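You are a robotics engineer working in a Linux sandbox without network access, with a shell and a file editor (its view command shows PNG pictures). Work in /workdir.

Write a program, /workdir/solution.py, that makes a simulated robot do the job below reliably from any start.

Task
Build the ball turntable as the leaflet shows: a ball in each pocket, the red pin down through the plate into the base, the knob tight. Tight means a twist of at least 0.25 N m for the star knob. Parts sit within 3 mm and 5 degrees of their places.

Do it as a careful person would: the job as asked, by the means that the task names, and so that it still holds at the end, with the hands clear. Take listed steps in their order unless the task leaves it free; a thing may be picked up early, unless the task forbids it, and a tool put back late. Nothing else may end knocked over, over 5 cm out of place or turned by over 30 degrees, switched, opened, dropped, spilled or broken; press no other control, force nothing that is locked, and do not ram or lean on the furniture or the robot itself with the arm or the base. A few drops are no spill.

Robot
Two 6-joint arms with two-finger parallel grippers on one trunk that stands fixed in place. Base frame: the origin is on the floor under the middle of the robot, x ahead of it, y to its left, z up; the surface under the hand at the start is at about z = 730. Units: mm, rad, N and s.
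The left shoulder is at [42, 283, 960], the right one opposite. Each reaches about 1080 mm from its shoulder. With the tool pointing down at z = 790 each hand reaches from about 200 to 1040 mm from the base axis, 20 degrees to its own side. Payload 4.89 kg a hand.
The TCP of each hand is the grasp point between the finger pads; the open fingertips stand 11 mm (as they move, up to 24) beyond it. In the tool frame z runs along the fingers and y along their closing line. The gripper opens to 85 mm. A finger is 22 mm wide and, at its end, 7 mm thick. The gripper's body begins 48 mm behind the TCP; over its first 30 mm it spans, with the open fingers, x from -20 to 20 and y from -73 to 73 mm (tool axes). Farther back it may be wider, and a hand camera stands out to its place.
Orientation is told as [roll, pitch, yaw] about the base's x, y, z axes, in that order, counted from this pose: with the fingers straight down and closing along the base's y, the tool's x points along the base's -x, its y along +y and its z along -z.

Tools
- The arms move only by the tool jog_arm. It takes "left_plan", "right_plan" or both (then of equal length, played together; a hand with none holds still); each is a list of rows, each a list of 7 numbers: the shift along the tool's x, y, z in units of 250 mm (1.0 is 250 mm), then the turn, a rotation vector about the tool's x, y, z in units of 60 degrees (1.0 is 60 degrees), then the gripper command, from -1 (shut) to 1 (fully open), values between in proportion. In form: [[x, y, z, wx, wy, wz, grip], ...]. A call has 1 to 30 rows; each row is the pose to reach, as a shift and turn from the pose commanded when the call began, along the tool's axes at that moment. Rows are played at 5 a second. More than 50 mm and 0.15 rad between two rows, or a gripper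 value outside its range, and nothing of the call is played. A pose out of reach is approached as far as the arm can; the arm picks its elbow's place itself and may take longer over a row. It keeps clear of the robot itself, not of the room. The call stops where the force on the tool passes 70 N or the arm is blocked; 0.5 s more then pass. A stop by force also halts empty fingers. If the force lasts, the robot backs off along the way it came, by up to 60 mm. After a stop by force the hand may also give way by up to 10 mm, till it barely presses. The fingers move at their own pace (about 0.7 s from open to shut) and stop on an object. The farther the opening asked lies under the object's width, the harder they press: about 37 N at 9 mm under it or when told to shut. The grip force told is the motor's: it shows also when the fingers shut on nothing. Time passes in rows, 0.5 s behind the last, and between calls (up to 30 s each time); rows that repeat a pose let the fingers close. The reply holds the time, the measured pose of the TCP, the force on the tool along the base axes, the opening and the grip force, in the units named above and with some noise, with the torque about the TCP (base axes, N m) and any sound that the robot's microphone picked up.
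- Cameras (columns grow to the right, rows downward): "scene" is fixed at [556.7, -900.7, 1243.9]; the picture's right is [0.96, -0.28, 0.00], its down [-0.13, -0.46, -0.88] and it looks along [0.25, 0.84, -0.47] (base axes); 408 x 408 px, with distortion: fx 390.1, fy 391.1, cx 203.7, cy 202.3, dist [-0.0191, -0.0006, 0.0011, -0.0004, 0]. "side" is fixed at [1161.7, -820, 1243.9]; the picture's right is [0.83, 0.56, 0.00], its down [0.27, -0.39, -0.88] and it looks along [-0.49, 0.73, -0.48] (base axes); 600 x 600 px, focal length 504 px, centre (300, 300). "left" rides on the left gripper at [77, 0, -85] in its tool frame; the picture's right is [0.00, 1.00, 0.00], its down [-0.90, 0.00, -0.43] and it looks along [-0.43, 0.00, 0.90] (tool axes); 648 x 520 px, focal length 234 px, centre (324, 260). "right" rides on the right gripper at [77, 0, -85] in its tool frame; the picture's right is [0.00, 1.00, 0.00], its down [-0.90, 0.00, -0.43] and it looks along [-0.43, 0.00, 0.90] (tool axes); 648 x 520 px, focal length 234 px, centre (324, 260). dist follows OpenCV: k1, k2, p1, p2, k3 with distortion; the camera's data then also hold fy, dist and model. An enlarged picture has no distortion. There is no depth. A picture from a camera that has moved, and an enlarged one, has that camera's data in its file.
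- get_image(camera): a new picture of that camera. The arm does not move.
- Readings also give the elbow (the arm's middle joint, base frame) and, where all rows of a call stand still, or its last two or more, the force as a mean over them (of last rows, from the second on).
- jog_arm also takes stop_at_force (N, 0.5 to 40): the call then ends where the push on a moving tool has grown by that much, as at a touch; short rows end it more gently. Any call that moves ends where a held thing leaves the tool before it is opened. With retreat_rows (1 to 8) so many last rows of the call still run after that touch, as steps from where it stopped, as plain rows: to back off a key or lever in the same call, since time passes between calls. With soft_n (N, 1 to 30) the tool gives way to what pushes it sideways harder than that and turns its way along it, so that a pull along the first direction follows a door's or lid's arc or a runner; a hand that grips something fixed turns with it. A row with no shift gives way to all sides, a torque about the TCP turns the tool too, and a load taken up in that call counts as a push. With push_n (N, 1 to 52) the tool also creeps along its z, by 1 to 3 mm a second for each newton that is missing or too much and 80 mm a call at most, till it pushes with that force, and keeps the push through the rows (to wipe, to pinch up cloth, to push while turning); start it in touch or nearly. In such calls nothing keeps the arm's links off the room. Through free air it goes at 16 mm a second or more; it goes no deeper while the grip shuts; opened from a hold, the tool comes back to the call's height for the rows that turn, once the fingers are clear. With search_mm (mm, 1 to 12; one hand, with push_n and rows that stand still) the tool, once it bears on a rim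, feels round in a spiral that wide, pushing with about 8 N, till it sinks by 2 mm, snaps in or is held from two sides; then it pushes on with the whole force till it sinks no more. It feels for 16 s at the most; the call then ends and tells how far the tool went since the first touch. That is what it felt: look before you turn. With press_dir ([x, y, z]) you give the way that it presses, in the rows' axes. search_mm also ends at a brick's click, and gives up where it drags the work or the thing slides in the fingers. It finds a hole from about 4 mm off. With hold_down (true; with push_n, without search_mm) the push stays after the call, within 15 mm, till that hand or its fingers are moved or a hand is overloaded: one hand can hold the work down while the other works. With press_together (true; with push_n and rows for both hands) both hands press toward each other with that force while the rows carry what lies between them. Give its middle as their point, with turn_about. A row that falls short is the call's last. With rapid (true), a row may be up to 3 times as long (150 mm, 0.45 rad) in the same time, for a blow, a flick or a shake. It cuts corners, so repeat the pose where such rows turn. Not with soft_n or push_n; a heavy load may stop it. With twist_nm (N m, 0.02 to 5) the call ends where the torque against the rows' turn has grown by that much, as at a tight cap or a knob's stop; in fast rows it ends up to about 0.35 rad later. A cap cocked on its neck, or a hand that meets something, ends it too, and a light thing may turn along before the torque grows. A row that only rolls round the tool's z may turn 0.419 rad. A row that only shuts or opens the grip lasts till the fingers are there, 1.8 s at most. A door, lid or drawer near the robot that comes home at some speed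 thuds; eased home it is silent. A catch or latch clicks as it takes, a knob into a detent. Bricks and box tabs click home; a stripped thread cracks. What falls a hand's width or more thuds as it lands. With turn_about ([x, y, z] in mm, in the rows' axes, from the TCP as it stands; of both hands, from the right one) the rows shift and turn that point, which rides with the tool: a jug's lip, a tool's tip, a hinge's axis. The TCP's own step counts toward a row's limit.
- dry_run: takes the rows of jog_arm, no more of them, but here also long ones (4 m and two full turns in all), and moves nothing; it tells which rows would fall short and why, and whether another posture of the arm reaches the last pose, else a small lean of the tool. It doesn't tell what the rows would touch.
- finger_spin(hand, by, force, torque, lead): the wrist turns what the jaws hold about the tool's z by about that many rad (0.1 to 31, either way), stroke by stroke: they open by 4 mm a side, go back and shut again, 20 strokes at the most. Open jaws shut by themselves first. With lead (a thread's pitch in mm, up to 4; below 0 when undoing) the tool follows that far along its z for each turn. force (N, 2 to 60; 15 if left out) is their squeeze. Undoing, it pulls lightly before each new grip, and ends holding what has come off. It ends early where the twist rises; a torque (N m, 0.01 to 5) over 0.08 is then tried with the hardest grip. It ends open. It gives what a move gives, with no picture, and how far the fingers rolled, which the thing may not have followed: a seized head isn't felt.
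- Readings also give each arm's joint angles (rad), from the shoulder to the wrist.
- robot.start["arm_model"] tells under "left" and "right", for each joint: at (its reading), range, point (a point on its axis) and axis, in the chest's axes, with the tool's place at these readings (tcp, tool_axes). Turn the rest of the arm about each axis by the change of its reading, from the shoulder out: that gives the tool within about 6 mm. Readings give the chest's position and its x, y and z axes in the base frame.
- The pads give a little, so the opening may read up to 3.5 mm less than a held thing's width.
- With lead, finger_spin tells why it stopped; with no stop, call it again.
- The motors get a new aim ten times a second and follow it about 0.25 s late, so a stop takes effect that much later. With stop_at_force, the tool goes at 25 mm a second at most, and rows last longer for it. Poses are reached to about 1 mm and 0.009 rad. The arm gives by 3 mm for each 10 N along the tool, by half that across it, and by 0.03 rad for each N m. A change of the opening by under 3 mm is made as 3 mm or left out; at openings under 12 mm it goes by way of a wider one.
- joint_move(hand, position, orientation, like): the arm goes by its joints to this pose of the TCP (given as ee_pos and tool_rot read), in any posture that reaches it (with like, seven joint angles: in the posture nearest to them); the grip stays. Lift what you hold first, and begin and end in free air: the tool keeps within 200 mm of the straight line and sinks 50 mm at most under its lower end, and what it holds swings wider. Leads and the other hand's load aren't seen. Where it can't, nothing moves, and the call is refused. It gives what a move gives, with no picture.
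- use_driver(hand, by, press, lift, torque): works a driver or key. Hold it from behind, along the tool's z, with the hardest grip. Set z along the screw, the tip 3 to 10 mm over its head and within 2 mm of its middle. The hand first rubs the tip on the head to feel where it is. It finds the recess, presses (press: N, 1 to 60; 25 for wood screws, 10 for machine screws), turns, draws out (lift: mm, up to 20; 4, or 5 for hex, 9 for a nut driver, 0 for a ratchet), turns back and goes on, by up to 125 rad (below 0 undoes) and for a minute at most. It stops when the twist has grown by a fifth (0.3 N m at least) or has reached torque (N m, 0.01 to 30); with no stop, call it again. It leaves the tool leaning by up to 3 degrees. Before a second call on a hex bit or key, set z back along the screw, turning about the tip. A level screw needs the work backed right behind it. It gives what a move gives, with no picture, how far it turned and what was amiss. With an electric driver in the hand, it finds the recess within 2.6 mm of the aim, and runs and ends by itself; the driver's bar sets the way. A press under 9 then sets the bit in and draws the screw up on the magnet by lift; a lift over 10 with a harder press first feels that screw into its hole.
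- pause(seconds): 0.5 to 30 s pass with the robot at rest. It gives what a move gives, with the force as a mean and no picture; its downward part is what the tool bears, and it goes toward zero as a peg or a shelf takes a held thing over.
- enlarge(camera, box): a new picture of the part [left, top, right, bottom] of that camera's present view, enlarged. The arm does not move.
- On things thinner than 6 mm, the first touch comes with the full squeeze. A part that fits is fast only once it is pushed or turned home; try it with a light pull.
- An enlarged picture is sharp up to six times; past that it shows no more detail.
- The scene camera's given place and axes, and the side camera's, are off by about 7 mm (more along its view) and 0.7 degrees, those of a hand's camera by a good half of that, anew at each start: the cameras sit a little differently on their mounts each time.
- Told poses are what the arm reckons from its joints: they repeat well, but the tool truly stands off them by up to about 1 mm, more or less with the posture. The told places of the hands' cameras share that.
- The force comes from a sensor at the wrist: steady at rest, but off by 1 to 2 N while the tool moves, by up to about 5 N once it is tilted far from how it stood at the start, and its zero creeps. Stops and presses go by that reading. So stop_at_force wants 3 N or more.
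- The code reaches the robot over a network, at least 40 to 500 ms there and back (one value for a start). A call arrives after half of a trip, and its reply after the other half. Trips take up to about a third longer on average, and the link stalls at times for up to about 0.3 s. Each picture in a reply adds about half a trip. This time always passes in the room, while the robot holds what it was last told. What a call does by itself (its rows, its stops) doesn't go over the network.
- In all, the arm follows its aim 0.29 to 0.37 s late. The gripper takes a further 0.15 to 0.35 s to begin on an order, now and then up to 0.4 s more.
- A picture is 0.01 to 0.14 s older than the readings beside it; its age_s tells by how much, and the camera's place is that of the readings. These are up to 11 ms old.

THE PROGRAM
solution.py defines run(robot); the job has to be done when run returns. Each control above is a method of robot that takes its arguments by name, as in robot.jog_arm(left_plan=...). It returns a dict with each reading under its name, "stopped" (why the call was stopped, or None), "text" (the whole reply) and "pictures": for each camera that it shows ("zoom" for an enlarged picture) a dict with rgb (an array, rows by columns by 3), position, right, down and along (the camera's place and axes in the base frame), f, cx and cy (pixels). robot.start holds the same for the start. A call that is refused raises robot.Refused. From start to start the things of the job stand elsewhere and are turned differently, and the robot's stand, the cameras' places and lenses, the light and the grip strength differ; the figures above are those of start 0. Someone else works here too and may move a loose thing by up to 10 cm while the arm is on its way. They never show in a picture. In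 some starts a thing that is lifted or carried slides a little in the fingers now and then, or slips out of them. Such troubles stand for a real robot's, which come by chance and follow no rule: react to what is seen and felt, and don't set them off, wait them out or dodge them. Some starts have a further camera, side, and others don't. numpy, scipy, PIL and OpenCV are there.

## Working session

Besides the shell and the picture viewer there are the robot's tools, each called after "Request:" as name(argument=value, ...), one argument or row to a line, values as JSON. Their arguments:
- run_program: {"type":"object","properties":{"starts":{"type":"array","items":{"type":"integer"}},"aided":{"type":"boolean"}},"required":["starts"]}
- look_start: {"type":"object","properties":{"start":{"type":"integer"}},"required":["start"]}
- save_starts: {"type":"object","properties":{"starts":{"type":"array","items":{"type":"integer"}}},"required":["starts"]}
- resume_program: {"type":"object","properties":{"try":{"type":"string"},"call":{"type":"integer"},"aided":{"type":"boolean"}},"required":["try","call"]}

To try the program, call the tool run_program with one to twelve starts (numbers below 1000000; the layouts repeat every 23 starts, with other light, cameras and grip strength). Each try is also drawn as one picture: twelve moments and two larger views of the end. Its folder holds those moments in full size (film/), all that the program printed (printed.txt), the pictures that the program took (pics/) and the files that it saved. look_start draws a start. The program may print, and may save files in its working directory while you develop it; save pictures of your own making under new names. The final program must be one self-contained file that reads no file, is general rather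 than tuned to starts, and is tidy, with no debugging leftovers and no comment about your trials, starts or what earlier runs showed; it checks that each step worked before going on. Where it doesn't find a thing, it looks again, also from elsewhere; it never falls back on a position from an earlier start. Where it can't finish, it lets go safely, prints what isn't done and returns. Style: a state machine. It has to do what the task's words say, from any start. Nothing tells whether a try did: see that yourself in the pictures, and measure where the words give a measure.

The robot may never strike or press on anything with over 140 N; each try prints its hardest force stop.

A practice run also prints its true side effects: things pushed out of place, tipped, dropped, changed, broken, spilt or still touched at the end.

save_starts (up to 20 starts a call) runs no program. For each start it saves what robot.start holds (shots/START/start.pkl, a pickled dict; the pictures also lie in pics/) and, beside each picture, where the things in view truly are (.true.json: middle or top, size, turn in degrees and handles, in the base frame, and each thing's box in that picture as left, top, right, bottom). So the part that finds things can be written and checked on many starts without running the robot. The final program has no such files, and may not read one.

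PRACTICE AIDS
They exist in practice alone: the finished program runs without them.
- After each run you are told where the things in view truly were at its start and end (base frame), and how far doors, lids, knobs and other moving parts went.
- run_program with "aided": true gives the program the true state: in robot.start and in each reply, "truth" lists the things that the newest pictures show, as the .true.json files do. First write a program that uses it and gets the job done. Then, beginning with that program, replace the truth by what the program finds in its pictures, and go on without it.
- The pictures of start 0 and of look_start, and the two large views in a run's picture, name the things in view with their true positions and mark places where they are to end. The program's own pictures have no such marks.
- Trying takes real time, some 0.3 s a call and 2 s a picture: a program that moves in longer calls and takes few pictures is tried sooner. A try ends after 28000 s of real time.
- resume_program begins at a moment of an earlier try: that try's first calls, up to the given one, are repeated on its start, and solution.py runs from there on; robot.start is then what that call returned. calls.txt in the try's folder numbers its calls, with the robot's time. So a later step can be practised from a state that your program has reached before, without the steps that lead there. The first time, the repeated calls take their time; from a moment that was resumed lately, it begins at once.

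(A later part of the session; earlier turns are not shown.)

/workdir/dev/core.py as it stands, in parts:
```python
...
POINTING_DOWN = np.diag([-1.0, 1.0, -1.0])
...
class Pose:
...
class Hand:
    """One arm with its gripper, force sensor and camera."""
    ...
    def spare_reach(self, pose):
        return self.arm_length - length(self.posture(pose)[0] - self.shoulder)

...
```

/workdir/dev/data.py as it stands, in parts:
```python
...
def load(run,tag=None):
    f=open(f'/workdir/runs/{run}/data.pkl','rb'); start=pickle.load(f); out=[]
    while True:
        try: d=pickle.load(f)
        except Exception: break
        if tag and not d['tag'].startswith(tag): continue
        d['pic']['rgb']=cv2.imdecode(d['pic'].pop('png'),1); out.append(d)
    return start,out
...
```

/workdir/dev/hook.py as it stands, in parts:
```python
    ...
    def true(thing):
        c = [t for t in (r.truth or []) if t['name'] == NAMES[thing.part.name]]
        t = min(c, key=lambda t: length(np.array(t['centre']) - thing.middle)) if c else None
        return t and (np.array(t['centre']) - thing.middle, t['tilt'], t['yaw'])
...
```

Request:
run_program(
  starts=[12,13,14,15,16,17,18,19,20,21,22],
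)

```text
start 12: the program ran to its end; ended at 663 s after 308 calls; force stops 0; side effects: none; picture: runs/030_start12/film.png
truly, at the start (base frame, mm): ball cage middle [708.0, 228.0, 739.0], turned -83.0 degrees; steel ball middle [683.0, -39.0, 740.0], turned 87.0 degrees; steel ball middle [692.0, -85.0, 740.0], turned -128.0 degrees; steel ball middle [738.0, -51.0, 740.0], turned 79.0 degrees; steel ball middle [733.0, 117.0, 740.0], turned -20.0 degrees; steel ball middle [803.0, -270.0, 740.0], turned -5.0 degrees; steel ball middle [894.0, -304.0, 740.0], turned 3.0 degrees; steel ball middle [642.0, -226.0, 740.0], turned 88.0 degrees; steel ball middle [742.0, -95.0, 740.0], turned -156.0 degrees; turntable plate middle [895.0, 198.0, 742.0], turned -65.0 degrees; thrust washer middle [924.0, -142.0, 748.0], turned 14.0 degrees; index pin middle [980.0, -15.0, 759.0], turned -146.0 degrees; star knob middle [650.0, 15.0, 743.0], turned -9.0 degrees; ball holder middle [770.0, -167.0, 735.0], turned -90.0 degrees; turntable base middle [850.0, 8.0, 768.0], turned -90.0 degrees
truly, at the end (base frame, mm): ball cage middle [850.0, 7.0, 759.0], turned -102.0 degrees; steel ball middle [842.0, -33.0, 759.0], turned 96.0 degrees; steel ball middle [885.0, 30.0, 759.0], turned -84.0 degrees; steel ball middle [859.0, 48.0, 759.0], turned 66.0 degrees; steel ball middle [810.0, 16.0, 759.0], turned -26.0 degrees; steel ball middle [828.0, 42.0, 759.0], turned 106.0 degrees; steel ball middle [890.0, -1.0, 759.0], turned 15.0 degrees; steel ball middle [817.0, -16.0, 759.0], turned 21.0 degrees; steel ball middle [873.0, -27.0, 759.0], turned -100.0 degrees; turntable plate middle [850.0, 7.0, 781.0], turned -91.0 degrees; thrust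 washer middle [851.0, 7.0, 795.0], turned 76.0 degrees; index pin middle [786.0, 8.0, 769.0], turned -172.0 degrees; star knob middle [850.0, 8.0, 810.0], turned -87.0 degrees
The turntable is built.

start 13: the program ran to its end; ended at 694 s after 307 calls; force stops 0; side effects: none; picture: runs/030_start13/film.png
truly, at the start (base frame, mm): ball cage middle [682.0, 104.0, 739.0], turned 75.0 degrees; steel ball middle [632.0, -311.0, 740.0], turned 39.0 degrees; steel ball middle [771.0, -362.0, 740.0], turned 150.0 degrees; steel ball middle [857.0, -372.0, 740.0], turned -115.0 degrees; steel ball middle [937.0, -385.0, 740.0], turned -61.0 degrees; steel ball middle [703.0, -180.0, 740.0], turned 129.0 degrees; steel ball middle [637.0, -206.0, 740.0], turned 41.0 degrees; steel ball middle [1076.0, -364.0, 740.0], turned 79.0 degrees; steel ball middle [821.0, -415.0, 740.0], turned 28.0 degrees; turntable plate middle [858.0, 98.0, 742.0], turned -174.0 degrees; thrust washer middle [922.0, -235.0, 748.0], turned -2.0 degrees; index pin middle [708.0, -54.0, 759.0], turned 7.0 degrees; star knob middle [657.0, -119.0, 743.0], turned 118.0 degrees; ball holder middle [770.0, -268.0, 735.0], turned -90.0 degrees
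truly, at the end (base frame, mm): ball cage middle [850.0, -93.0, 759.0], turned 106.0 degrees; steel ball middle [862.0, -132.0, 759.0], turned 100.0 degrees; steel ball middle [887.0, -112.0, 759.0], turned 136.0 degrees; steel ball middle [831.0, -128.0, 759.0], turned -123.0 degrees; steel ball middle [839.0, -54.0, 759.0], turned -178.0 degrees; steel ball middle [870.0, -56.0, 759.0], turned -65.0 degrees; steel ball middle [811.0, -105.0, 759.0], turned -64.0 degrees; steel ball middle [814.0, -73.0, 759.0], turned 115.0 degrees; steel ball middle [890.0, -81.0, 759.0], turned -41.0 degrees; turntable plate middle [850.0, -93.0, 781.0], turned -92.0 degrees; thrust washer middle [850.0, -93.0, 795.0], turned -38.0 degrees; index pin middle [786.0, -92.0, 769.0], turned 5.0 degrees; star knob middle [850.0, -92.0, 810.0], turned 37.0 degrees; ball holder middle [770.0, -268.0, 735.0], turned -90.0 degrees
The turntable is built.

start 14: the program ran to its end; ended at 784 s after 374 calls; force stops 0; side effects: none; picture: runs/030_start14/film.png
truly, at the start (base frame, mm): ball cage middle [676.0, 94.0, 739.0], turned -91.0 degrees; steel ball middle [982.0, -114.0, 740.0], turned -105.0 degrees; steel ball middle [706.0, -39.0, 740.0], turned 83.0 degrees; steel ball middle [887.0, -240.0, 740.0], turned -173.0 degrees; steel ball middle [962.0, 92.0, 740.0], turned 39.0 degrees; steel ball middle [636.0, -74.0, 740.0], turned 57.0 degrees; steel ball middle [644.0, -28.0, 740.0], turned -109.0 degrees; steel ball middle [988.0, 167.0, 740.0], turned 33.0 degrees; steel ball middle [628.0, -141.0, 740.0], turned -133.0 degrees; turntable plate middle [796.0, 265.0, 742.0], turned 81.0 degrees; thrust washer middle [912.0, -67.0, 748.0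], turned 6.0 degrees; index pin middle [719.0, 6.0, 759.0], turned 93.0 degrees; star knob middle [785.0, -261.0, 743.0], turned -37.0 degrees; turntable base middle [850.0, 58.0, 768.0], turned -90.0 degrees; ball holder middle [770.0, -117.0, 735.0], turned -90.0 degrees
truly, at the end (base frame, mm): ball cage middle [850.0, 57.0, 759.0], turned -171.0 degrees; steel ball middle [844.0, 97.0, 759.0], turned -126.0 degrees; steel ball middle [809.0, 51.0, 759.0], turned 17.0 degrees; steel ball middle [855.0, 17.0, 759.0], turned 116.0 degrees; steel ball middle [882.0, 32.0, 759.0], turned -25.0 degrees; steel ball middle [825.0, 24.0, 759.0], turned 4.0 degrees; steel ball middle [816.0, 82.0, 759.0], turned 178.0 degrees; steel ball middle [874.0, 90.0, 759.0], turned -61.0 degrees; steel ball middle [890.0, 63.0, 759.0], turned -128.0 degrees; turntable plate middle [850.0, 57.0, 781.0], turned -90.0 degrees; thrust washer middle [850.0, 57.0, 795.0], turned -26.0 degrees; index pin middle [785.0, 57.0, 769.0], turned 99.0 degrees; star knob middle [850.0, 58.0, 810.0], turned -83.0 degrees
take: the cage is not where it was
The turntable is built.

start 15: the program ran to its end; ended at 1340 s after 722 calls; force stops 0; side effects: none; picture: runs/030_start15/film.png
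truly, at the start (base frame, mm): ball cage middle [690.0, 171.0, 739.0], turned -2.0 degrees; steel ball middle [761.0, -49.0, 740.0], turned -8.0 degrees; steel ball middle [938.0, -225.0, 740.0], turned 111.0 degrees; steel ball middle [731.0, -266.0, 740.0], turned 59.0 degrees; steel ball middle [748.0, -9.0, 740.0], turned -32.0 degrees; steel ball middle [906.0, -312.0, 740.0], turned 79.0 degrees; steel ball middle [686.0, -166.0, 740.0], turned 119.0 degrees; steel ball middle [763.0, -310.0, 740.0], turned 164.0 degrees; steel ball middle [817.0, 113.0, 740.0], turned 28.0 degrees; turntable plate middle [941.0, 231.0, 742.0], turned 73.0 degrees; thrust washer middle [1002.0, -185.0, 748.0], turned 24.0 degrees; index pin middle [969.0, -112.0, 759.0], turned 158.0 degrees; star knob middle [843.0, -293.0, 743.0], turned 84.0 degrees; ball holder middle [820.0, -167.0, 735.0], turned -90.0 degrees
truly, at the end (base frame, mm): ball cage middle [888.0, 14.0, 759.0], turned -87.0 degrees; steel ball middle [858.0, 41.0, 759.0], turned -24.0 degrees; steel ball middle [860.0, -16.0, 759.0], turned 23.0 degrees; steel ball middle [890.0, -28.0, 759.0], turned -28.0 degrees; steel ball middle [916.0, 44.0, 759.0], turned -169.0 degrees; steel ball middle [918.0, -14.0, 759.0], turned 80.0 degrees; steel ball middle [848.0, 12.0, 759.0], turned 150.0 degrees; steel ball middle [930.0, 16.0, 759.0], turned 149.0 degrees; steel ball middle [886.0, 54.0, 759.0], turned -61.0 degrees; turntable plate middle [889.0, 14.0, 781.0], turned -90.0 degrees; thrust washer middle [889.0, 14.0, 795.0], turned 55.0 degrees; index pin middle [824.0, 14.0, 770.0], turned 171.0 degrees; star knob middle [720.0, 14.0, 743.0], turned 100.0 degrees
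fit_ball: no way to put the ball down
fit_ball: no way to put the ball down
fit_ball: no way to put the ball down
take: the knob is not where it was
Not done: fit the knob, tighten, straighten pin

start 16: the program ran to its end; ended at 711 s after 340 calls; force stops 0; side effects: none; picture: runs/030_start16/film.png
truly, at the start (base frame, mm): ball cage middle [685.0, 308.0, 739.0], turned -23.0 degrees; steel ball middle [672.0, 15.0, 740.0], turned 44.0 degrees; steel ball middle [729.0, 25.0, 740.0], turned -103.0 degrees; steel ball middle [733.0, -25.0, 740.0], turned 89.0 degrees; steel ball middle [650.0, -60.0, 740.0], turned 37.0 degrees; steel ball middle [736.0, 185.0, 740.0], turned 179.0 degrees; steel ball middle [717.0, -303.0, 740.0], turned -119.0 degrees; steel ball middle [719.0, 146.0, 740.0], turned -166.0 degrees; steel ball middle [720.0, -249.0, 740.0], turned -15.0 degrees; turntable plate middle [916.0, 271.0, 742.0], turned -27.0 degrees; thrust washer middle [985.0, -25.0, 748.0], turned 6.0 degrees; index pin middle [977.0, 90.0, 759.0], turned 107.0 degrees; star knob middle [863.0, -243.0, 743.0], turned -129.0 degrees; ball holder middle [770.0, -117.0, 735.0], turned -90.0 degrees; turntable base middle [850.0, 58.0, 768.0], turned -90.0 degrees; brown work shorts middle [910.0, -524.0, 755.0], its own corners (two of the hem, then the upper outer ends) [[939.0, -600.0, 731.0], [945.0, -459.0, 731.0], [915.0, -486.0, 763.0], [928.0, -525.0, 740.0]], the middle of its top edge [948.0, -421.0, 741.0], 25% lying open
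truly, at the end (base frame, mm): ball cage middle [850.0, 58.0, 759.0], turned -60.0 degrees; steel ball middle [815.0, 38.0, 759.0], turned 36.0 degrees; steel ball middle [839.0, 18.0, 759.0], turned -97.0 degrees; steel ball middle [891.0, 47.0, 759.0], turned -86.0 degrees; steel ball middle [811.0, 69.0, 759.0], turned -14.0 degrees; steel ball middle [831.0, 93.0, 759.0], turned 130.0 degrees; steel ball middle [871.0, 22.0, 759.0], turned -36.0 degrees; steel ball middle [886.0, 78.0, 759.0], turned -136.0 degrees; steel ball middle [861.0, 98.0, 759.0], turned 81.0 degrees; turntable plate middle [850.0, 58.0, 781.0], turned -89.0 degrees; thrust washer middle [850.0, 57.0, 795.0], turned -43.0 degrees; index pin middle [785.0, 57.0, 769.0], turned 100.0 degrees; star knob middle [850.0, 58.0, 810.0], turned -176.0 degrees
The turntable is built.

start 17: the program ran to its end; ended at 650 s after 305 calls; force stops 0; side effects: none; picture: runs/030_start17/film.png
truly, at the start (base frame, mm): ball cage middle [701.0, 92.0, 739.0], turned -142.0 degrees; steel ball middle [672.0, -181.0, 740.0], turned 164.0 degrees; steel ball middle [965.0, -123.0, 740.0], turned -105.0 degrees; steel ball middle [642.0, -129.0, 740.0], turned -34.0 degrees; steel ball middle [737.0, -431.0, 740.0], turned -89.0 degrees; steel ball middle [759.0, -369.0, 740.0], turned -139.0 degrees; steel ball middle [968.0, -412.0, 740.0], turned 78.0 degrees; steel ball middle [1034.0, -292.0, 740.0], turned 153.0 degrees; steel ball middle [624.0, -345.0, 740.0], turned 58.0 degrees; turntable plate middle [916.0, 102.0, 742.0], turned 1.0 degrees; thrust washer middle [925.0, -247.0, 748.0], turned 0.0 degrees; index pin middle [822.0, -199.0, 759.0], turned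 -90.0 degrees; star knob middle [701.0, -118.0, 743.0], turned -107.0 degrees; ball holder middle [770.0, -268.0, 735.0], turned -90.0 degrees; pin block middle [925.0, -278.0, 745.0], turned -90.0 degrees; brown work shorts middle [910.0, -674.0, 755.0], its own corners (two of the hem, then the upper outer ends) [[939.0, -750.0, 731.0], [945.0, -609.0, 731.0], [915.0, -636.0, 763.0], [928.0, -675.0, 740.0]], the middle of its top edge [948.0, -571.0, 741.0], 25% lying open
truly, at the end (base frame, mm): ball cage middle [850.0, -93.0, 759.0], turned 166.0 degrees; steel ball middle [885.0, -71.0, 759.0], turned -80.0 degrees; steel ball middle [871.0, -128.0, 759.0], turned 24.0 degrees; steel ball middle [829.0, -58.0, 759.0], turned -45.0 degrees; steel ball middle [890.0, -103.0, 759.0], turned 89.0 degrees; steel ball middle [840.0, -132.0, 759.0], turned -6.0 degrees; steel ball middle [860.0, -53.0, 759.0], turned -1.0 degrees; steel ball middle [815.0, -114.0, 759.0], turned -84.0 degrees; steel ball middle [811.0, -83.0, 759.0], turned -2.0 degrees; turntable plate middle [849.0, -93.0, 781.0], turned -90.0 degrees; thrust washer middle [850.0, -93.0, 795.0], turned -34.0 degrees; index pin middle [784.0, -92.0, 769.0], turned -117.0 degrees; star knob middle [850.0, -93.0, 810.0], turned 160.0 degrees; ball holder middle [770.0, -268.0, 735.0], turned -90.0 degrees
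The turntable is built.

start 18: the program ran to its end; ended at 735 s after 300 calls; force stops 0; side effects: none; picture: runs/030_start18/film.png
truly, at the start (base frame, mm): ball cage middle [675.0, 233.0, 739.0], turned -100.0 degrees; steel ball middle [1009.0, -323.0, 740.0], turned -135.0 degrees; steel ball middle [979.0, 38.0, 740.0], turned 154.0 degrees; steel ball middle [739.0, 115.0, 740.0], turned 110.0 degrees; steel ball middle [728.0, -78.0, 740.0], turned 71.0 degrees; steel ball middle [672.0, -277.0, 740.0], turned 178.0 degrees; steel ball middle [640.0, 0.0, 740.0], turned -107.0 degrees; steel ball middle [674.0, 69.0, 740.0], turned -145.0 degrees; steel ball middle [954.0, -289.0, 740.0], turned 22.0 degrees; turntable plate middle [905.0, 209.0, 742.0], turned 71.0 degrees; thrust washer middle [962.0, -128.0, 748.0], turned 34.0 degrees; index pin middle [1040.0, 57.0, 759.0], turned -103.0 degrees; star knob middle [620.0, -57.0, 743.0], turned 102.0 degrees; ball holder middle [770.0, -167.0, 735.0], turned -90.0 degrees; turntable base middle [850.0, 8.0, 768.0], turned -90.0 degrees
truly, at the end (base frame, mm): ball cage middle [850.0, 7.0, 759.0], turned 174.0 degrees; steel ball middle [876.0, -25.0, 759.0], turned 139.0 degrees; steel ball middle [891.0, 3.0, 759.0], turned 106.0 degrees; steel ball middle [853.0, 48.0, 759.0], turned 32.0 degrees; steel ball middle [846.0, -34.0, 759.0], turned -23.0 degrees; steel ball middle [824.0, 38.0, 759.0], turned 82.0 degrees; steel ball middle [818.0, -19.0, 759.0], turned 116.0 degrees; steel ball middle [809.0, 10.0, 759.0], turned 135.0 degrees; steel ball middle [882.0, 33.0, 759.0], turned 57.0 degrees; turntable plate middle [850.0, 7.0, 781.0], turned -92.0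 degrees; thrust washer middle [850.0, 8.0, 795.0], turned 63.0 degrees; index pin middle [785.0, 8.0, 769.0], turned -119.0 degrees; star knob middle [850.0, 7.0, 810.0], turned 67.0 degrees
The turntable is built.

start 19: the program ran to its end; ended at 882 s after 399 calls; force stops 0; side effects: none; picture: runs/030_start19/film.png
truly, at the start (base frame, mm): ball cage middle [661.0, 67.0, 739.0], turned -132.0 degrees; steel ball middle [679.0, -51.0, 740.0], turned -150.0 degrees; steel ball middle [928.0, -417.0, 740.0], turned -4.0 degrees; steel ball middle [706.0, -358.0, 740.0], turned -45.0 degrees; steel ball middle [816.0, -358.0, 740.0], turned -140.0 degrees; steel ball middle [995.0, -103.0, 740.0], turned -94.0 degrees; steel ball middle [737.0, -182.0, 740.0], turned 86.0 degrees; steel ball middle [994.0, -54.0, 740.0], turned 101.0 degrees; steel ball middle [690.0, -187.0, 740.0], turned -171.0 degrees; turntable plate middle [874.0, 120.0, 742.0], turned 28.0 degrees; thrust washer middle [926.0, -213.0, 748.0], turned 17.0 degrees; index pin middle [822.0, -427.0, 759.0], turned -115.0 degrees; star knob middle [658.0, -110.0, 743.0], turned -87.0 degrees; ball holder middle [770.0, -268.0, 735.0], turned -90.0 degrees; brown work shorts middle [910.0, -674.0, 755.0], its own corners (two of the hem, then the upper outer ends) [[939.0, -750.0, 731.0], [945.0, -609.0, 731.0], [915.0, -636.0, 763.0], [928.0, -675.0, 740.0]], the middle of its top edge [948.0, -571.0, 741.0], 25% lying open; pin block middle [934.0, -241.0, 745.0], turned -73.0 degrees
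truly, at the end (base frame, mm): ball cage middle [850.0, -92.0, 759.0], turned 168.0 degrees; steel ball middle [872.0, -127.0, 759.0], turned 103.0 degrees; steel ball middle [890.0, -101.0, 759.0], turned 2.0 degrees; steel ball middle [859.0, -51.0, 759.0], turned -40.0 degrees; steel ball middle [841.0, -133.0, 759.0], turned -10.0 degrees; steel ball middle [885.0, -70.0, 759.0], turned 177.0 degrees; steel ball middle [815.0, -114.0, 759.0], turned -7.0 degrees; steel ball middle [828.0, -58.0, 759.0], turned -160.0 degrees; steel ball middle [811.0, -83.0, 759.0], turned -67.0 degrees; turntable plate middle [850.0, -92.0, 781.0], turned -89.0 degrees; thrust washer middle [849.0, -92.0, 795.0], turned 78.0 degrees; index pin middle [785.0, -93.0, 769.0], turned -81.0 degrees; star knob middle [850.0, -92.0, 810.0], turned -88.0 degrees; ball holder middle [770.0, -268.0, 735.0], turned -90.0 degrees
start_knob: the right arm was stopped: stopped in row 7 (right hand): the held thing left the tool; the commanded pose is now the measured one
The turntable is built.

start 20: the program ran to its end; ended at 905 s after 374 calls; force stops 0; side effects: none; picture: runs/030_start20/film.png
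truly, at the start (base frame, mm): ball cage middle [527.0, 156.0, 739.0], turned 53.0 degrees; steel ball middle [888.0, 76.0, 740.0], turned -141.0 degrees; steel ball middle [991.0, -125.0, 740.0], turned 152.0 degrees; steel ball middle [683.0, 7.0, 740.0], turned 27.0 degrees; steel ball middle [1020.0, -54.0, 740.0], turned 120.0 degrees; steel ball middle [722.0, -36.0, 740.0], turned -93.0 degrees; steel ball middle [868.0, -146.0, 740.0], turned -132.0 degrees; steel ball middle [617.0, 26.0, 740.0], turned 68.0 degrees; steel ball middle [967.0, -12.0, 740.0], turned 175.0 degrees; turntable plate middle [666.0, 312.0, 742.0], turned -19.0 degrees; thrust washer middle [979.0, 88.0, 748.0], turned 55.0 degrees; index pin middle [634.0, 70.0, 759.0], turned -165.0 degrees; star knob middle [748.0, -137.0, 743.0], turned 41.0 degrees; turntable base middle [773.0, 147.0, 768.0], turned -45.0 degrees; ball holder middle [840.0, -34.0, 735.0], turned -45.0 degrees
truly, at the end (base frame, mm): ball cage middle [773.0, 147.0, 759.0], turned 50.0 degrees; steel ball middle [814.0, 151.0, 759.0], turned 148.0 degrees; steel ball middle [805.0, 120.0, 759.0], turned 126.0 degrees; steel ball middle [776.0, 105.0, 759.0], turned 12.0 degrees; steel ball middle [732.0, 143.0, 759.0], turned 179.0 degrees; steel ball middle [770.0, 188.0, 759.0], turned -4.0 degrees; steel ball middle [800.0, 179.0, 759.0], turned -119.0 degrees; steel ball middle [742.0, 173.0, 759.0], turned 129.0 degrees; steel ball middle [746.0, 116.0, 759.0], turned -178.0 degrees; turntable plate middle [773.0, 146.0, 781.0], turned -46.0 degrees; thrust washer middle [773.0, 146.0, 795.0], turned 74.0 degrees; index pin middle [727.0, 100.0, 769.0], turned -162.0 degrees; star knob middle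 [773.0, 147.0, 810.0], turned 158.0 degrees
take: no cage in sight
The turntable is built.

start 21: the program ran to its end; ended at 716 s after 307 calls; force stops 0; side effects: none; picture: runs/030_start21/film.png
truly, at the start (base frame, mm): ball cage middle [728.0, 175.0, 739.0], turned 101.0 degrees; steel ball middle [682.0, -38.0, 740.0], turned -158.0 degrees; steel ball middle [970.0, -356.0, 740.0], turned -127.0 degrees; steel ball middle [784.0, 64.0, 740.0], turned 120.0 degrees; steel ball middle [985.0, -53.0, 740.0], turned 20.0 degrees; steel ball middle [712.0, -305.0, 740.0], turned 79.0 degrees; steel ball middle [800.0, -332.0, 740.0], turned 96.0 degrees; steel ball middle [730.0, -52.0, 740.0], turned -24.0 degrees; steel ball middle [741.0, -381.0, 740.0], turned -135.0 degrees; turntable plate middle [932.0, 134.0, 742.0], turned 92.0 degrees; thrust washer middle [919.0, -205.0, 748.0], turned -7.0 degrees; index pin middle [976.0, -278.0, 759.0], turned -43.0 degrees; star knob middle [711.0, 50.0, 743.0], turned -63.0 degrees; ball holder middle [770.0, -218.0, 735.0], turned -90.0 degrees; pin block middle [916.0, -235.0, 745.0], turned -97.0 degrees; turntable base middle [850.0, -42.0, 768.0], turned -90.0 degrees
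truly, at the end (base frame, mm): ball cage middle [850.0, -43.0, 759.0], turned -1.0 degrees; steel ball middle [821.0, -72.0, 759.0], turned 89.0 degrees; steel ball middle [880.0, -15.0, 759.0], turned -85.0 degrees; steel ball middle [851.0, -2.0, 759.0], turned 34.0 degrees; steel ball middle [809.0, -41.0, 759.0], turned -49.0 degrees; steel ball middle [850.0, -84.0, 759.0], turned 24.0 degrees; steel ball middle [822.0, -12.0, 759.0], turned -12.0 degrees; steel ball middle [891.0, -44.0, 759.0], turned -93.0 degrees; steel ball middle [879.0, -72.0, 759.0], turned 167.0 degrees; turntable plate middle [849.0, -43.0, 781.0], turned -91.0 degrees; thrust washer middle [850.0, -43.0, 795.0], turned -33.0 degrees; index pin middle [785.0, -42.0, 769.0], turned -45.0 degrees; star knob middle [850.0, -43.0, 810.0], turned -142.0 degrees; ball holder middle [770.0, -218.0, 735.0], turned -90.0 degrees
The turntable is built.

start 22: the program ran to its end; ended at 735 s after 332 calls; force stops 0; side effects: none; picture: runs/030_start22/film.png
truly, at the start (base frame, mm): ball cage middle [698.0, 212.0, 739.0], turned 149.0 degrees; steel ball middle [672.0, 100.0, 740.0], turned 168.0 degrees; steel ball middle [770.0, -328.0, 740.0], turned 176.0 degrees; steel ball middle [906.0, -309.0, 740.0], turned 87.0 degrees; steel ball middle [775.0, -280.0, 740.0], turned -137.0 degrees; steel ball middle [615.0, -157.0, 740.0], turned 131.0 degrees; steel ball middle [736.0, -27.0, 740.0], turned -38.0 degrees; steel ball middle [658.0, -37.0, 740.0], turned -4.0 degrees; steel ball middle [982.0, -63.0, 740.0], turned 167.0 degrees; turntable plate middle [895.0, 198.0, 742.0], turned -65.0 degrees; thrust washer middle [925.0, -143.0, 748.0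], turned -7.0 degrees; index pin middle [728.0, 75.0, 759.0], turned 59.0 degrees; star knob middle [691.0, -308.0, 743.0], turned -80.0 degrees; turntable base middle [850.0, 8.0, 768.0], turned -90.0 degrees; ball holder middle [770.0, -167.0, 735.0], turned -90.0 degrees; pin block middle [922.0, -173.0, 745.0], turned -97.0 degrees
truly, at the end (base frame, mm): ball cage middle [851.0, 7.0, 759.0], turned 129.0 degrees; steel ball middle [824.0, 38.0, 759.0], turned 161.0 degrees; steel ball middle [877.0, -24.0, 759.0], turned 142.0 degrees; steel ball middle [854.0, 48.0, 759.0], turned 120.0 degrees; steel ball middle [810.0, 11.0, 759.0], turned -58.0 degrees; steel ball middle [891.0, 4.0, 759.0], turned 137.0 degrees; steel ball middle [819.0, -20.0, 759.0], turned -15.0 degrees; steel ball middle [882.0, 34.0, 759.0], turned 35.0 degrees; steel ball middle [847.0, -34.0, 759.0], turned 111.0 degrees; turntable plate middle [850.0, 7.0, 781.0], turned -91.0 degrees; thrust washer middle [850.0, 7.0, 795.0], turned -26.0 degrees; index pin middle [785.0, 8.0, 769.0], turned 45.0 degrees; star knob middle [850.0, 7.0, 810.0], turned -117.0 degrees
The turntable is built.
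```

```bash
cd /workdir; ls runs/030_start15 runs/030_start15/film; wc -l runs/030_start15/calls.txt; head -5 runs/030_start15/calls.txt
```

```text
runs/030_start15:
calls.txt
film
film.png
pics
printed.txt
solution.py

runs/030_start15/film:
00_0s.png
01_37s.png
02_94s.png
03_138s.png
04_199s.png
05_315s.png
06_439s.png
07_677s.png
08_794s.png
09_943s.png
10_1166s.png
11_1340s.png
722 runs/030_start15/calls.txt
1 1.7 s jog_arm
2 3.2 s jog_arm
3 5.3 s jog_arm
4 5.4 s enlarge
5 7.6 s jog_arm
```

View /workdir/runs/030_start15/film.png

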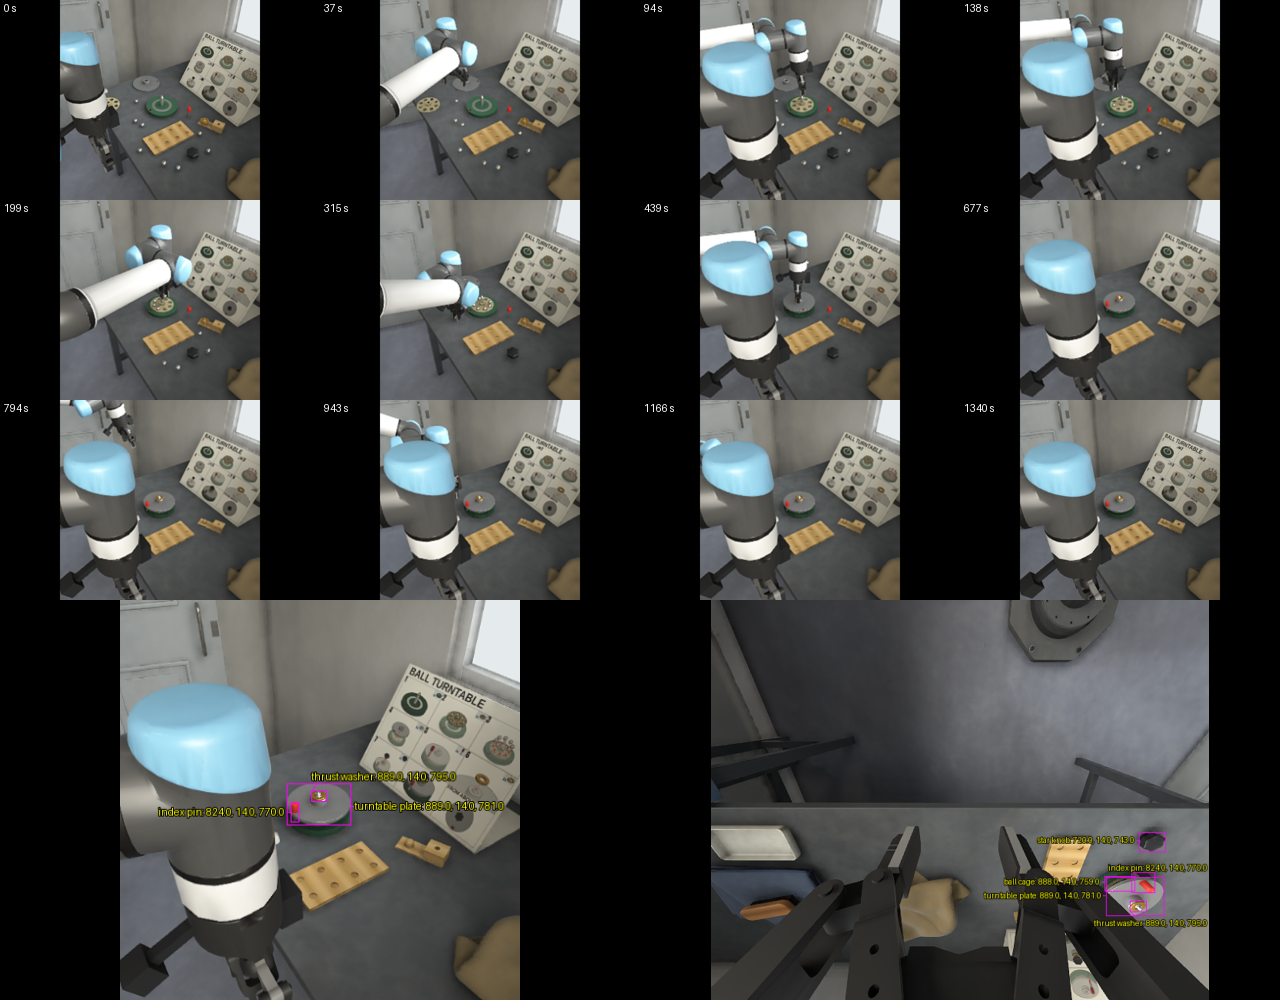

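View /workdir/runs/030_start20/film.png

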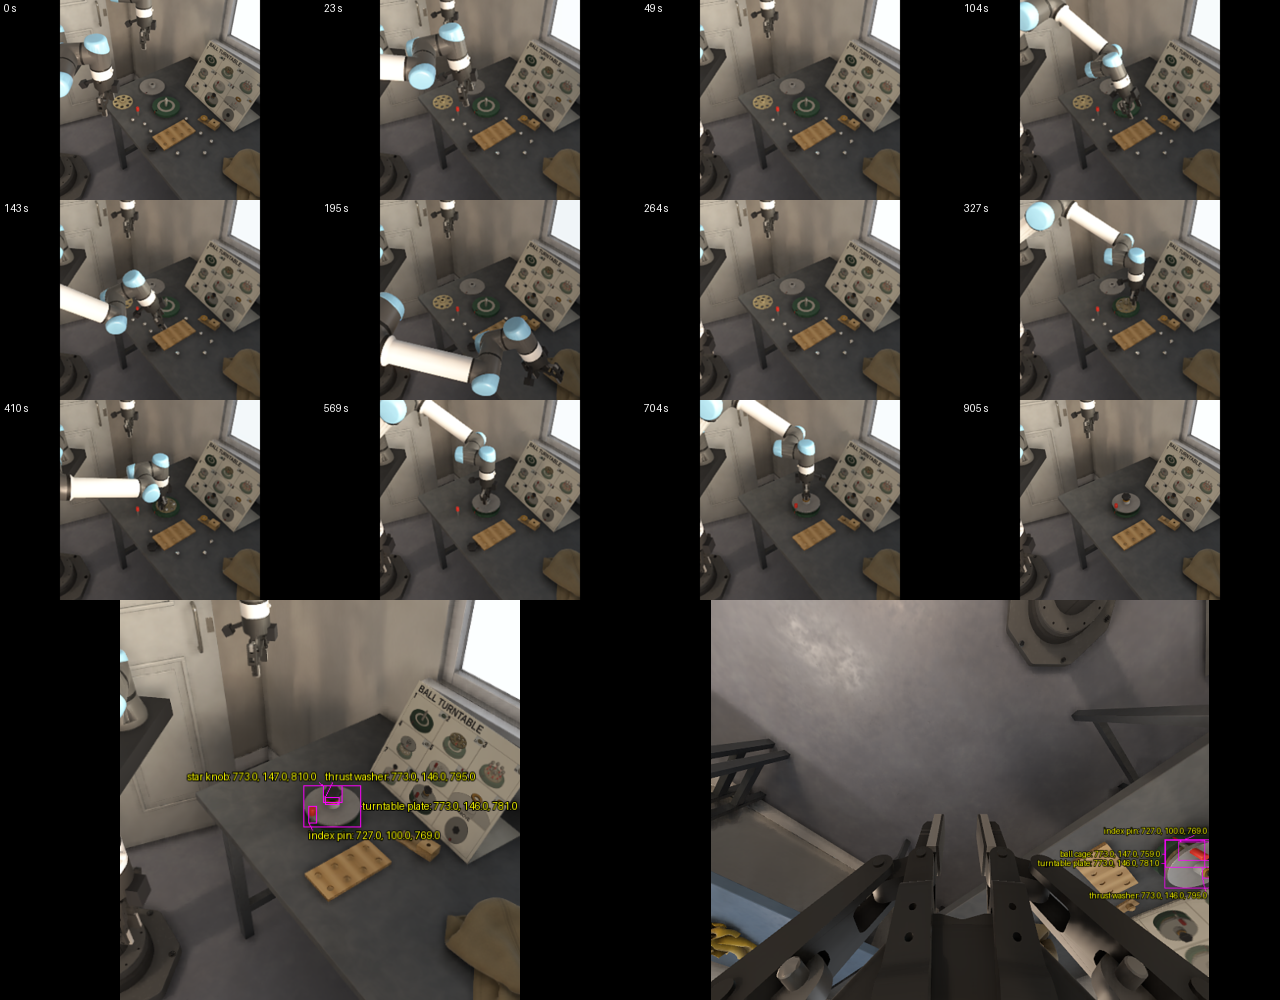

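Request:
save_starts(
  starts=[15,20,38,43],
)

```text
shots/15: start.pkl, pics/000_scene.true.json, pics/000_right.true.json, pics/000_left.true.json, pics/000_side.true.json
shots/20: start.pkl, pics/000_scene.true.json, pics/000_right.true.json, pics/000_left.true.json, pics/000_side.true.json
shots/38: start.pkl, pics/000_scene.true.json, pics/000_right.true.json, pics/000_left.true.json, pics/000_side.true.json
shots/43: start.pkl, pics/000_scene.true.json, pics/000_right.true.json, pics/000_left.true.json, pics/000_side.true.json
```

```bash
cd /workdir && cat dev/data.py dev/rec.py; ls shots | head -40
```

```text
import pickle, numpy as np, cv2, glob
from PIL import Image
np.set_printoptions(suppress=True,precision=2,linewidth=200)
def load(run,tag=None):
    f=open(f'/workdir/runs/{run}/data.pkl','rb'); start=pickle.load(f); out=[]
    while True:
        try: d=pickle.load(f)
        except Exception: break
        if tag and not d['tag'].startswith(tag): continue
        d['pic']['rgb']=cv2.imdecode(d['pic'].pop('png'),1); out.append(d)
    return start,out
def montage(ims,cols,width=1600,out='/workdir/pics/m.png'):
    h=max(i.shape[0] for i in ims); w=max(i.shape[1] for i in ims); rows=-(-len(ims)//cols)
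    m=np.zeros((rows*h,cols*w,3),'u1')
    for k,i in enumerate(ims):
        if i.ndim==2: i=np.dstack([i]*3)
        m[k//cols*h:k//cols*h+i.shape[0],k%cols*w:k%cols*w+i.shape[1]]=np.clip(np.nan_to_num(i),0,255)
    if m.shape[1]>width: m=cv2.resize(m,(width,int(m.shape[0]*width/m.shape[1])),interpolation=cv2.INTER_AREA)
    Image.fromarray(m).save(out)
import core
from core import *
class Stub:
    def __init__(s,start): s.start=dict(start,pictures={n:dict(rgb=np.zeros((520,648,3),'u1'),f=start.get('focals',{}).get(n,234.)) for n in ('left','right')})
def views(run,tag=None):
    start,D=load(run,tag); hands={n:Hand(Stub(start),n) for n in ('left','right')}; out=[]
    for d in D:
        if tag and not d['tag'].startswith(tag): continue
        h=hands[d['camera']]
        if d['err']: h.mount_error,h.frame_error=d['err'][h.name]
        h.read(d['last']); v=View(h,d['pic']); v.d=d; v.tool=h.pose; out.append(v)
    return hands,out
def truths(vs):
    T={}
    for v in vs:
        for t in v.d['truth'] or []: T[(t['name'],tuple(t['centre']))]=t
    return list(T.values())
NAMES=dict(base='turntable base',cage='ball cage',plate='turntable plate',ball='steel ball',pin='index pin',washer='thrust washer',knob='star knob')
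def draw(v,outl=None,pose=None,gam=.7):
    im=(255*(v.d['pic']['rgb']/255.)**gam).astype('u1').copy()
    cs,_=cv2.findContours((v.clear<.5).astype('u1'),cv2.RETR_LIST,cv2.CHAIN_APPROX_NONE); cv2.drawContours(im,cs,-1,(255,0,255),1)
    if outl:
        e=v.edges(outl,pose,2.0); px=v.project(pose.outer(e.points)); m=np.zeros(len(px)); m[e.found]=abs(e.misses(pose))
        for p,f,k in zip(px,e.found,m): cv2.circle(im,tuple(int(round(x*4)) for x in p),5,(0,255,0) if f and k<.8+.12*v.scale(pose.pos) else (255,0,0),-1,shift=2)
    return im
def calibrated(run):
    hands,V=views(run); T=truths(V); B=[t for t in T if t['name']=='turntable base'][0]['centre']; first=None
    for n,h in hands.items():
        vs=[v for v in V if v.hand is h and v.d['tag']=='calib']
        m,b=calibrate(h,vs,upright([B[0]+3,B[1]-3,730]))
        if first is None: first=at_height(b.pos,730)
        h.set_errors(m,h.frame_error+b.pos-first)
        for v in V:
            if v.hand is h: v.correct(h.mount_error,h.frame_error)
    return hands,V,T,first

def say(*a): print(*a)
def surveys(run):
    """Lists of calibrated survey views."""
    if run.startswith('006'):
        hands,V,T,b=calibrated(run); return [[v for v in V if v.d['tag']=='survey']]
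    hands,V=views(run); err=V[-1].d['err']; S=[v for v in V if v.d['tag'].split('<')[0] in('survey','scan')]
    for v in S: v.correct(*err[v.hand.name])
    return [S[i:i+8] for i in range(0,len(S)-7,8)]


# ======== development hooks ========
import pickle, time, os, zlib
class Recorder:
    inject = None
    def __init__(s, robot):
        s.r = robot; s.start = robot.start; s.Refused = robot.Refused; s.n = 0; s.last = robot.start; s.tag = ''; s.h = 'right'
        s.log = open('log.txt', 'w'); s.f = open('data.pkl', 'wb'); s.truth = robot.start.get('truth'); s.t0 = time.time(); s.known = {}; s.rel = None
    def watch(s):
        load = s.job.load; held = None
        if load:
            c = [t for t in s.truth if t['name'] == NAMES[load.part.name]]
            h = load.hand; tool = Pose(np.array(s.last[h.name + '_ee_pos']) - h.frame_error, Rotation.from_euler('xyz', s.last[h.name + '_tool_rot']).as_matrix() @ POINTING_DOWN)
            if c:
                held = min(c, key=lambda t: length(t['centre'] - tool.pos)); rel = tool.inner(np.array(held['centre']))
                if s.rel is not None and s.rel[0] is load and length(rel - s.rel[1]) > 1.8: s.say('SLID', load.part.name, s.rel[1], '->', rel, held['centre'], 'tilt', held['tilt']); s.rel = None
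                if s.rel is None or s.rel[0] is not load: s.rel = (load, rel)
        for t in s.truth:
            c = np.array(t['centre']); old = s.known.setdefault(t['name'], [])
            if not old or min(length(c - o) for o in old) > 3:
                if t is not held and len(old) >= (8 if 'steel' in t['name'] else 1): s.say('MOVED', t['name'], t['centre'], t['yaw'], t['tilt'], 'last', old[-1] if 'steel' not in t['name'] else '')
                old.append(c)
    def __getattr__(s, name):
        def call(**kw):
            load = s.job.load
            if name == 'jog_arm' and load and s.inject and load.hand.name + '_plan' in kw: s.inject(s, load, kw[load.hand.name + '_plan'], kw)
            r = getattr(s.r, name)(**kw); s.n += 1
            if r.get('truth') is not None: s.truth = r['truth']
            opts = {k.replace('_plan', ''): (len(v) if k.endswith('plan') else v) for k, v in kw.items()}
            if 't' in r:
                s.last = r
                h = s.h = kw.get('hand') or ('left' if 'left_plan' in kw else 'right' if 'right_plan' in kw else s.h)
                extra = [l for l in r['text'].split('\n') if not l.startswith(('t:', 'left_', 'right_', 'chest', 'left joints', 'right joints', 'stopped'))]
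                print(s.n, r['t'], name.replace('jog_arm', ''), opts, r[h + '_ee_pos'], r[h + '_tool_rot'], 'F', r[h + '_ft_force'], 'M', r[h + '_moment'], 'w', r[h + '_width'], r[h + '_grip_force'], r['stopped'] or '', *[e for e in extra if e != r['stopped']], file=s.log, flush=True)
            else:
                print(s.n, name, s.tag, f'[{time.time() - s.t0:.0f}s]', file=s.log, flush=True)
            if r.get('truth') is not None: s.watch()
            load = s.job.load
            for k, p in (r.get('pictures') or {}).items():
                p = dict(p); p['png'] = cv2.imencode('.png', p.pop('rgb'))[1]
                pickle.dump(dict(n=s.n, tag=s.tag, camera=kw.get('camera'), pic=p, truth=r.get('truth'), last={k: v for k, v in s.last.items() if k not in ('pictures', 'truth', 'text')},
                                 err={h.name: (h.mount_error, h.frame_error) for h in s.hands}, load=load and (load.part.name, load.held.pos.copy(), load.held.rot.copy())), s.f); s.f.flush()
            return r
        return call
0
1
10
11
15
2
20
3
38
4
43
5
6
7
8
9
```

```bash
cd /workdir && cat > dev/t_reach.py <<'EOF'
from data import *
import json
for n in (15,20,38,43):
    s=pickle.load(open(f'/workdir/shots/{n}/start.pkl','rb'))
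    T={}
    for f in glob.glob(f'/workdir/shots/{n}/pics/*.true.json'):
        j=json.load(open(f)); j=j if isinstance(j,list) else j.get('things',j)
        for t in j: T[t['name']]=t
    print(n,s['left_ee_pos'],s['right_ee_pos'],s['chest position'],[(k,t.get('centre') or t.get('middle'),t.get('yaw'),t.get('size')) for k,t in T.items() if 'steel' not in k and k.split()[-1] not in('cage','plate','washer','pin','knob')])
class R: start=s
H=[Hand(R,'left'),Hand(R,'right')]
print(H[0].arm_length,H[0].side_step,H[0].wrist_link,H[0].tool_length,H[0].shoulder)
for p in ([850,8],[889,14],[900,8],[900,-8],[950,8],[977,356]):
    print(p,[[round(h.spare_reach(Pose(np.array([*p,z],float),POINTING_DOWN)),1) for z in (790,830,850,870)] for h in H])
EOF
cd dev; python3 t_reach.py
```

```text
15 [509.0, 234.6, 1041.0] [519.9, -300.7, 978.0] [-0.1, 0.1, 959.9] [('ball holder', [820.0, -167.0, 735.0], -90.0, [96.0, 196.0, 10.0])]
20 [647.0, 274.2, 1048.1] [583.1, -162.1, 1014.8] [0.1, 0.1, 960.0] [('turntable base', [773.0, 147.0, 768.0], -45.0, [150.0, 150.0, 76.0]), ('ball holder', [840.0, -34.0, 735.0], -45.0, [96.0, 196.0, 10.0])]
38 [637.3, 178.7, 974.8] [662.0, -276.8, 1013.0] [-0.1, -0.0, 959.9] [('ball holder', [820.0, -167.0, 735.0], -90.0, [96.0, 196.0, 10.0]), ('turntable base', [900.0, 8.0, 768.0], -90.0, [150.0, 150.0, 76.0])]
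43 [574.2, 332.2, 1068.9] [541.5, -144.6, 1066.3] [-0.0, -0.1, 960.0] [('turntable base', [773.0, 147.0, 768.0], -45.0, [150.0, 150.0, 76.0])]
817.0081873869146 -134.03694000000002 99.99493999999993 242.00707999999997 [ 60.  419.9 960. ]
[850, 8] [[np.float64(32.9), np.float64(28.2), np.float64(25.1), np.float64(21.6)], [np.float64(25.2), np.float64(20.6), np.float64(17.5), np.float64(14.0)]]
[889, 14] [[np.float64(0.6), np.float64(-3.9), np.float64(-6.9), np.float64(-10.3)], [np.float64(-12.3), np.float64(-16.7), np.float64(-19.6), np.float64(-23.0)]]
[900, 8] [[np.float64(-12.0), np.float64(-16.5), np.float64(-19.4), np.float64(-22.8)], [np.float64(-19.3), np.float64(-23.7), np.float64(-26.6), np.float64(-30.0)]]
[900, -8] [[np.float64(-19.2), np.float64(-23.6), np.float64(-26.5), np.float64(-29.9)], [np.float64(-12.1), np.float64(-16.5), np.float64(-19.5), np.float64(-22.9)]]
[950, 8] [[np.float64(-57.5), np.float64(-61.7), np.float64(-64.4), np.float64(-67.6)], [np.float64(-64.4), np.float64(-68.6), np.float64(-71.3), np.float64(-74.5)]]
[977, 356] [[np.float64(4.4), np.float64(-0.1), np.float64(-3.1), np.float64(-6.5)], [np.float64(-279.2), np.float64(-282.6), np.float64(-284.8), np.float64(-287.3)]]
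```

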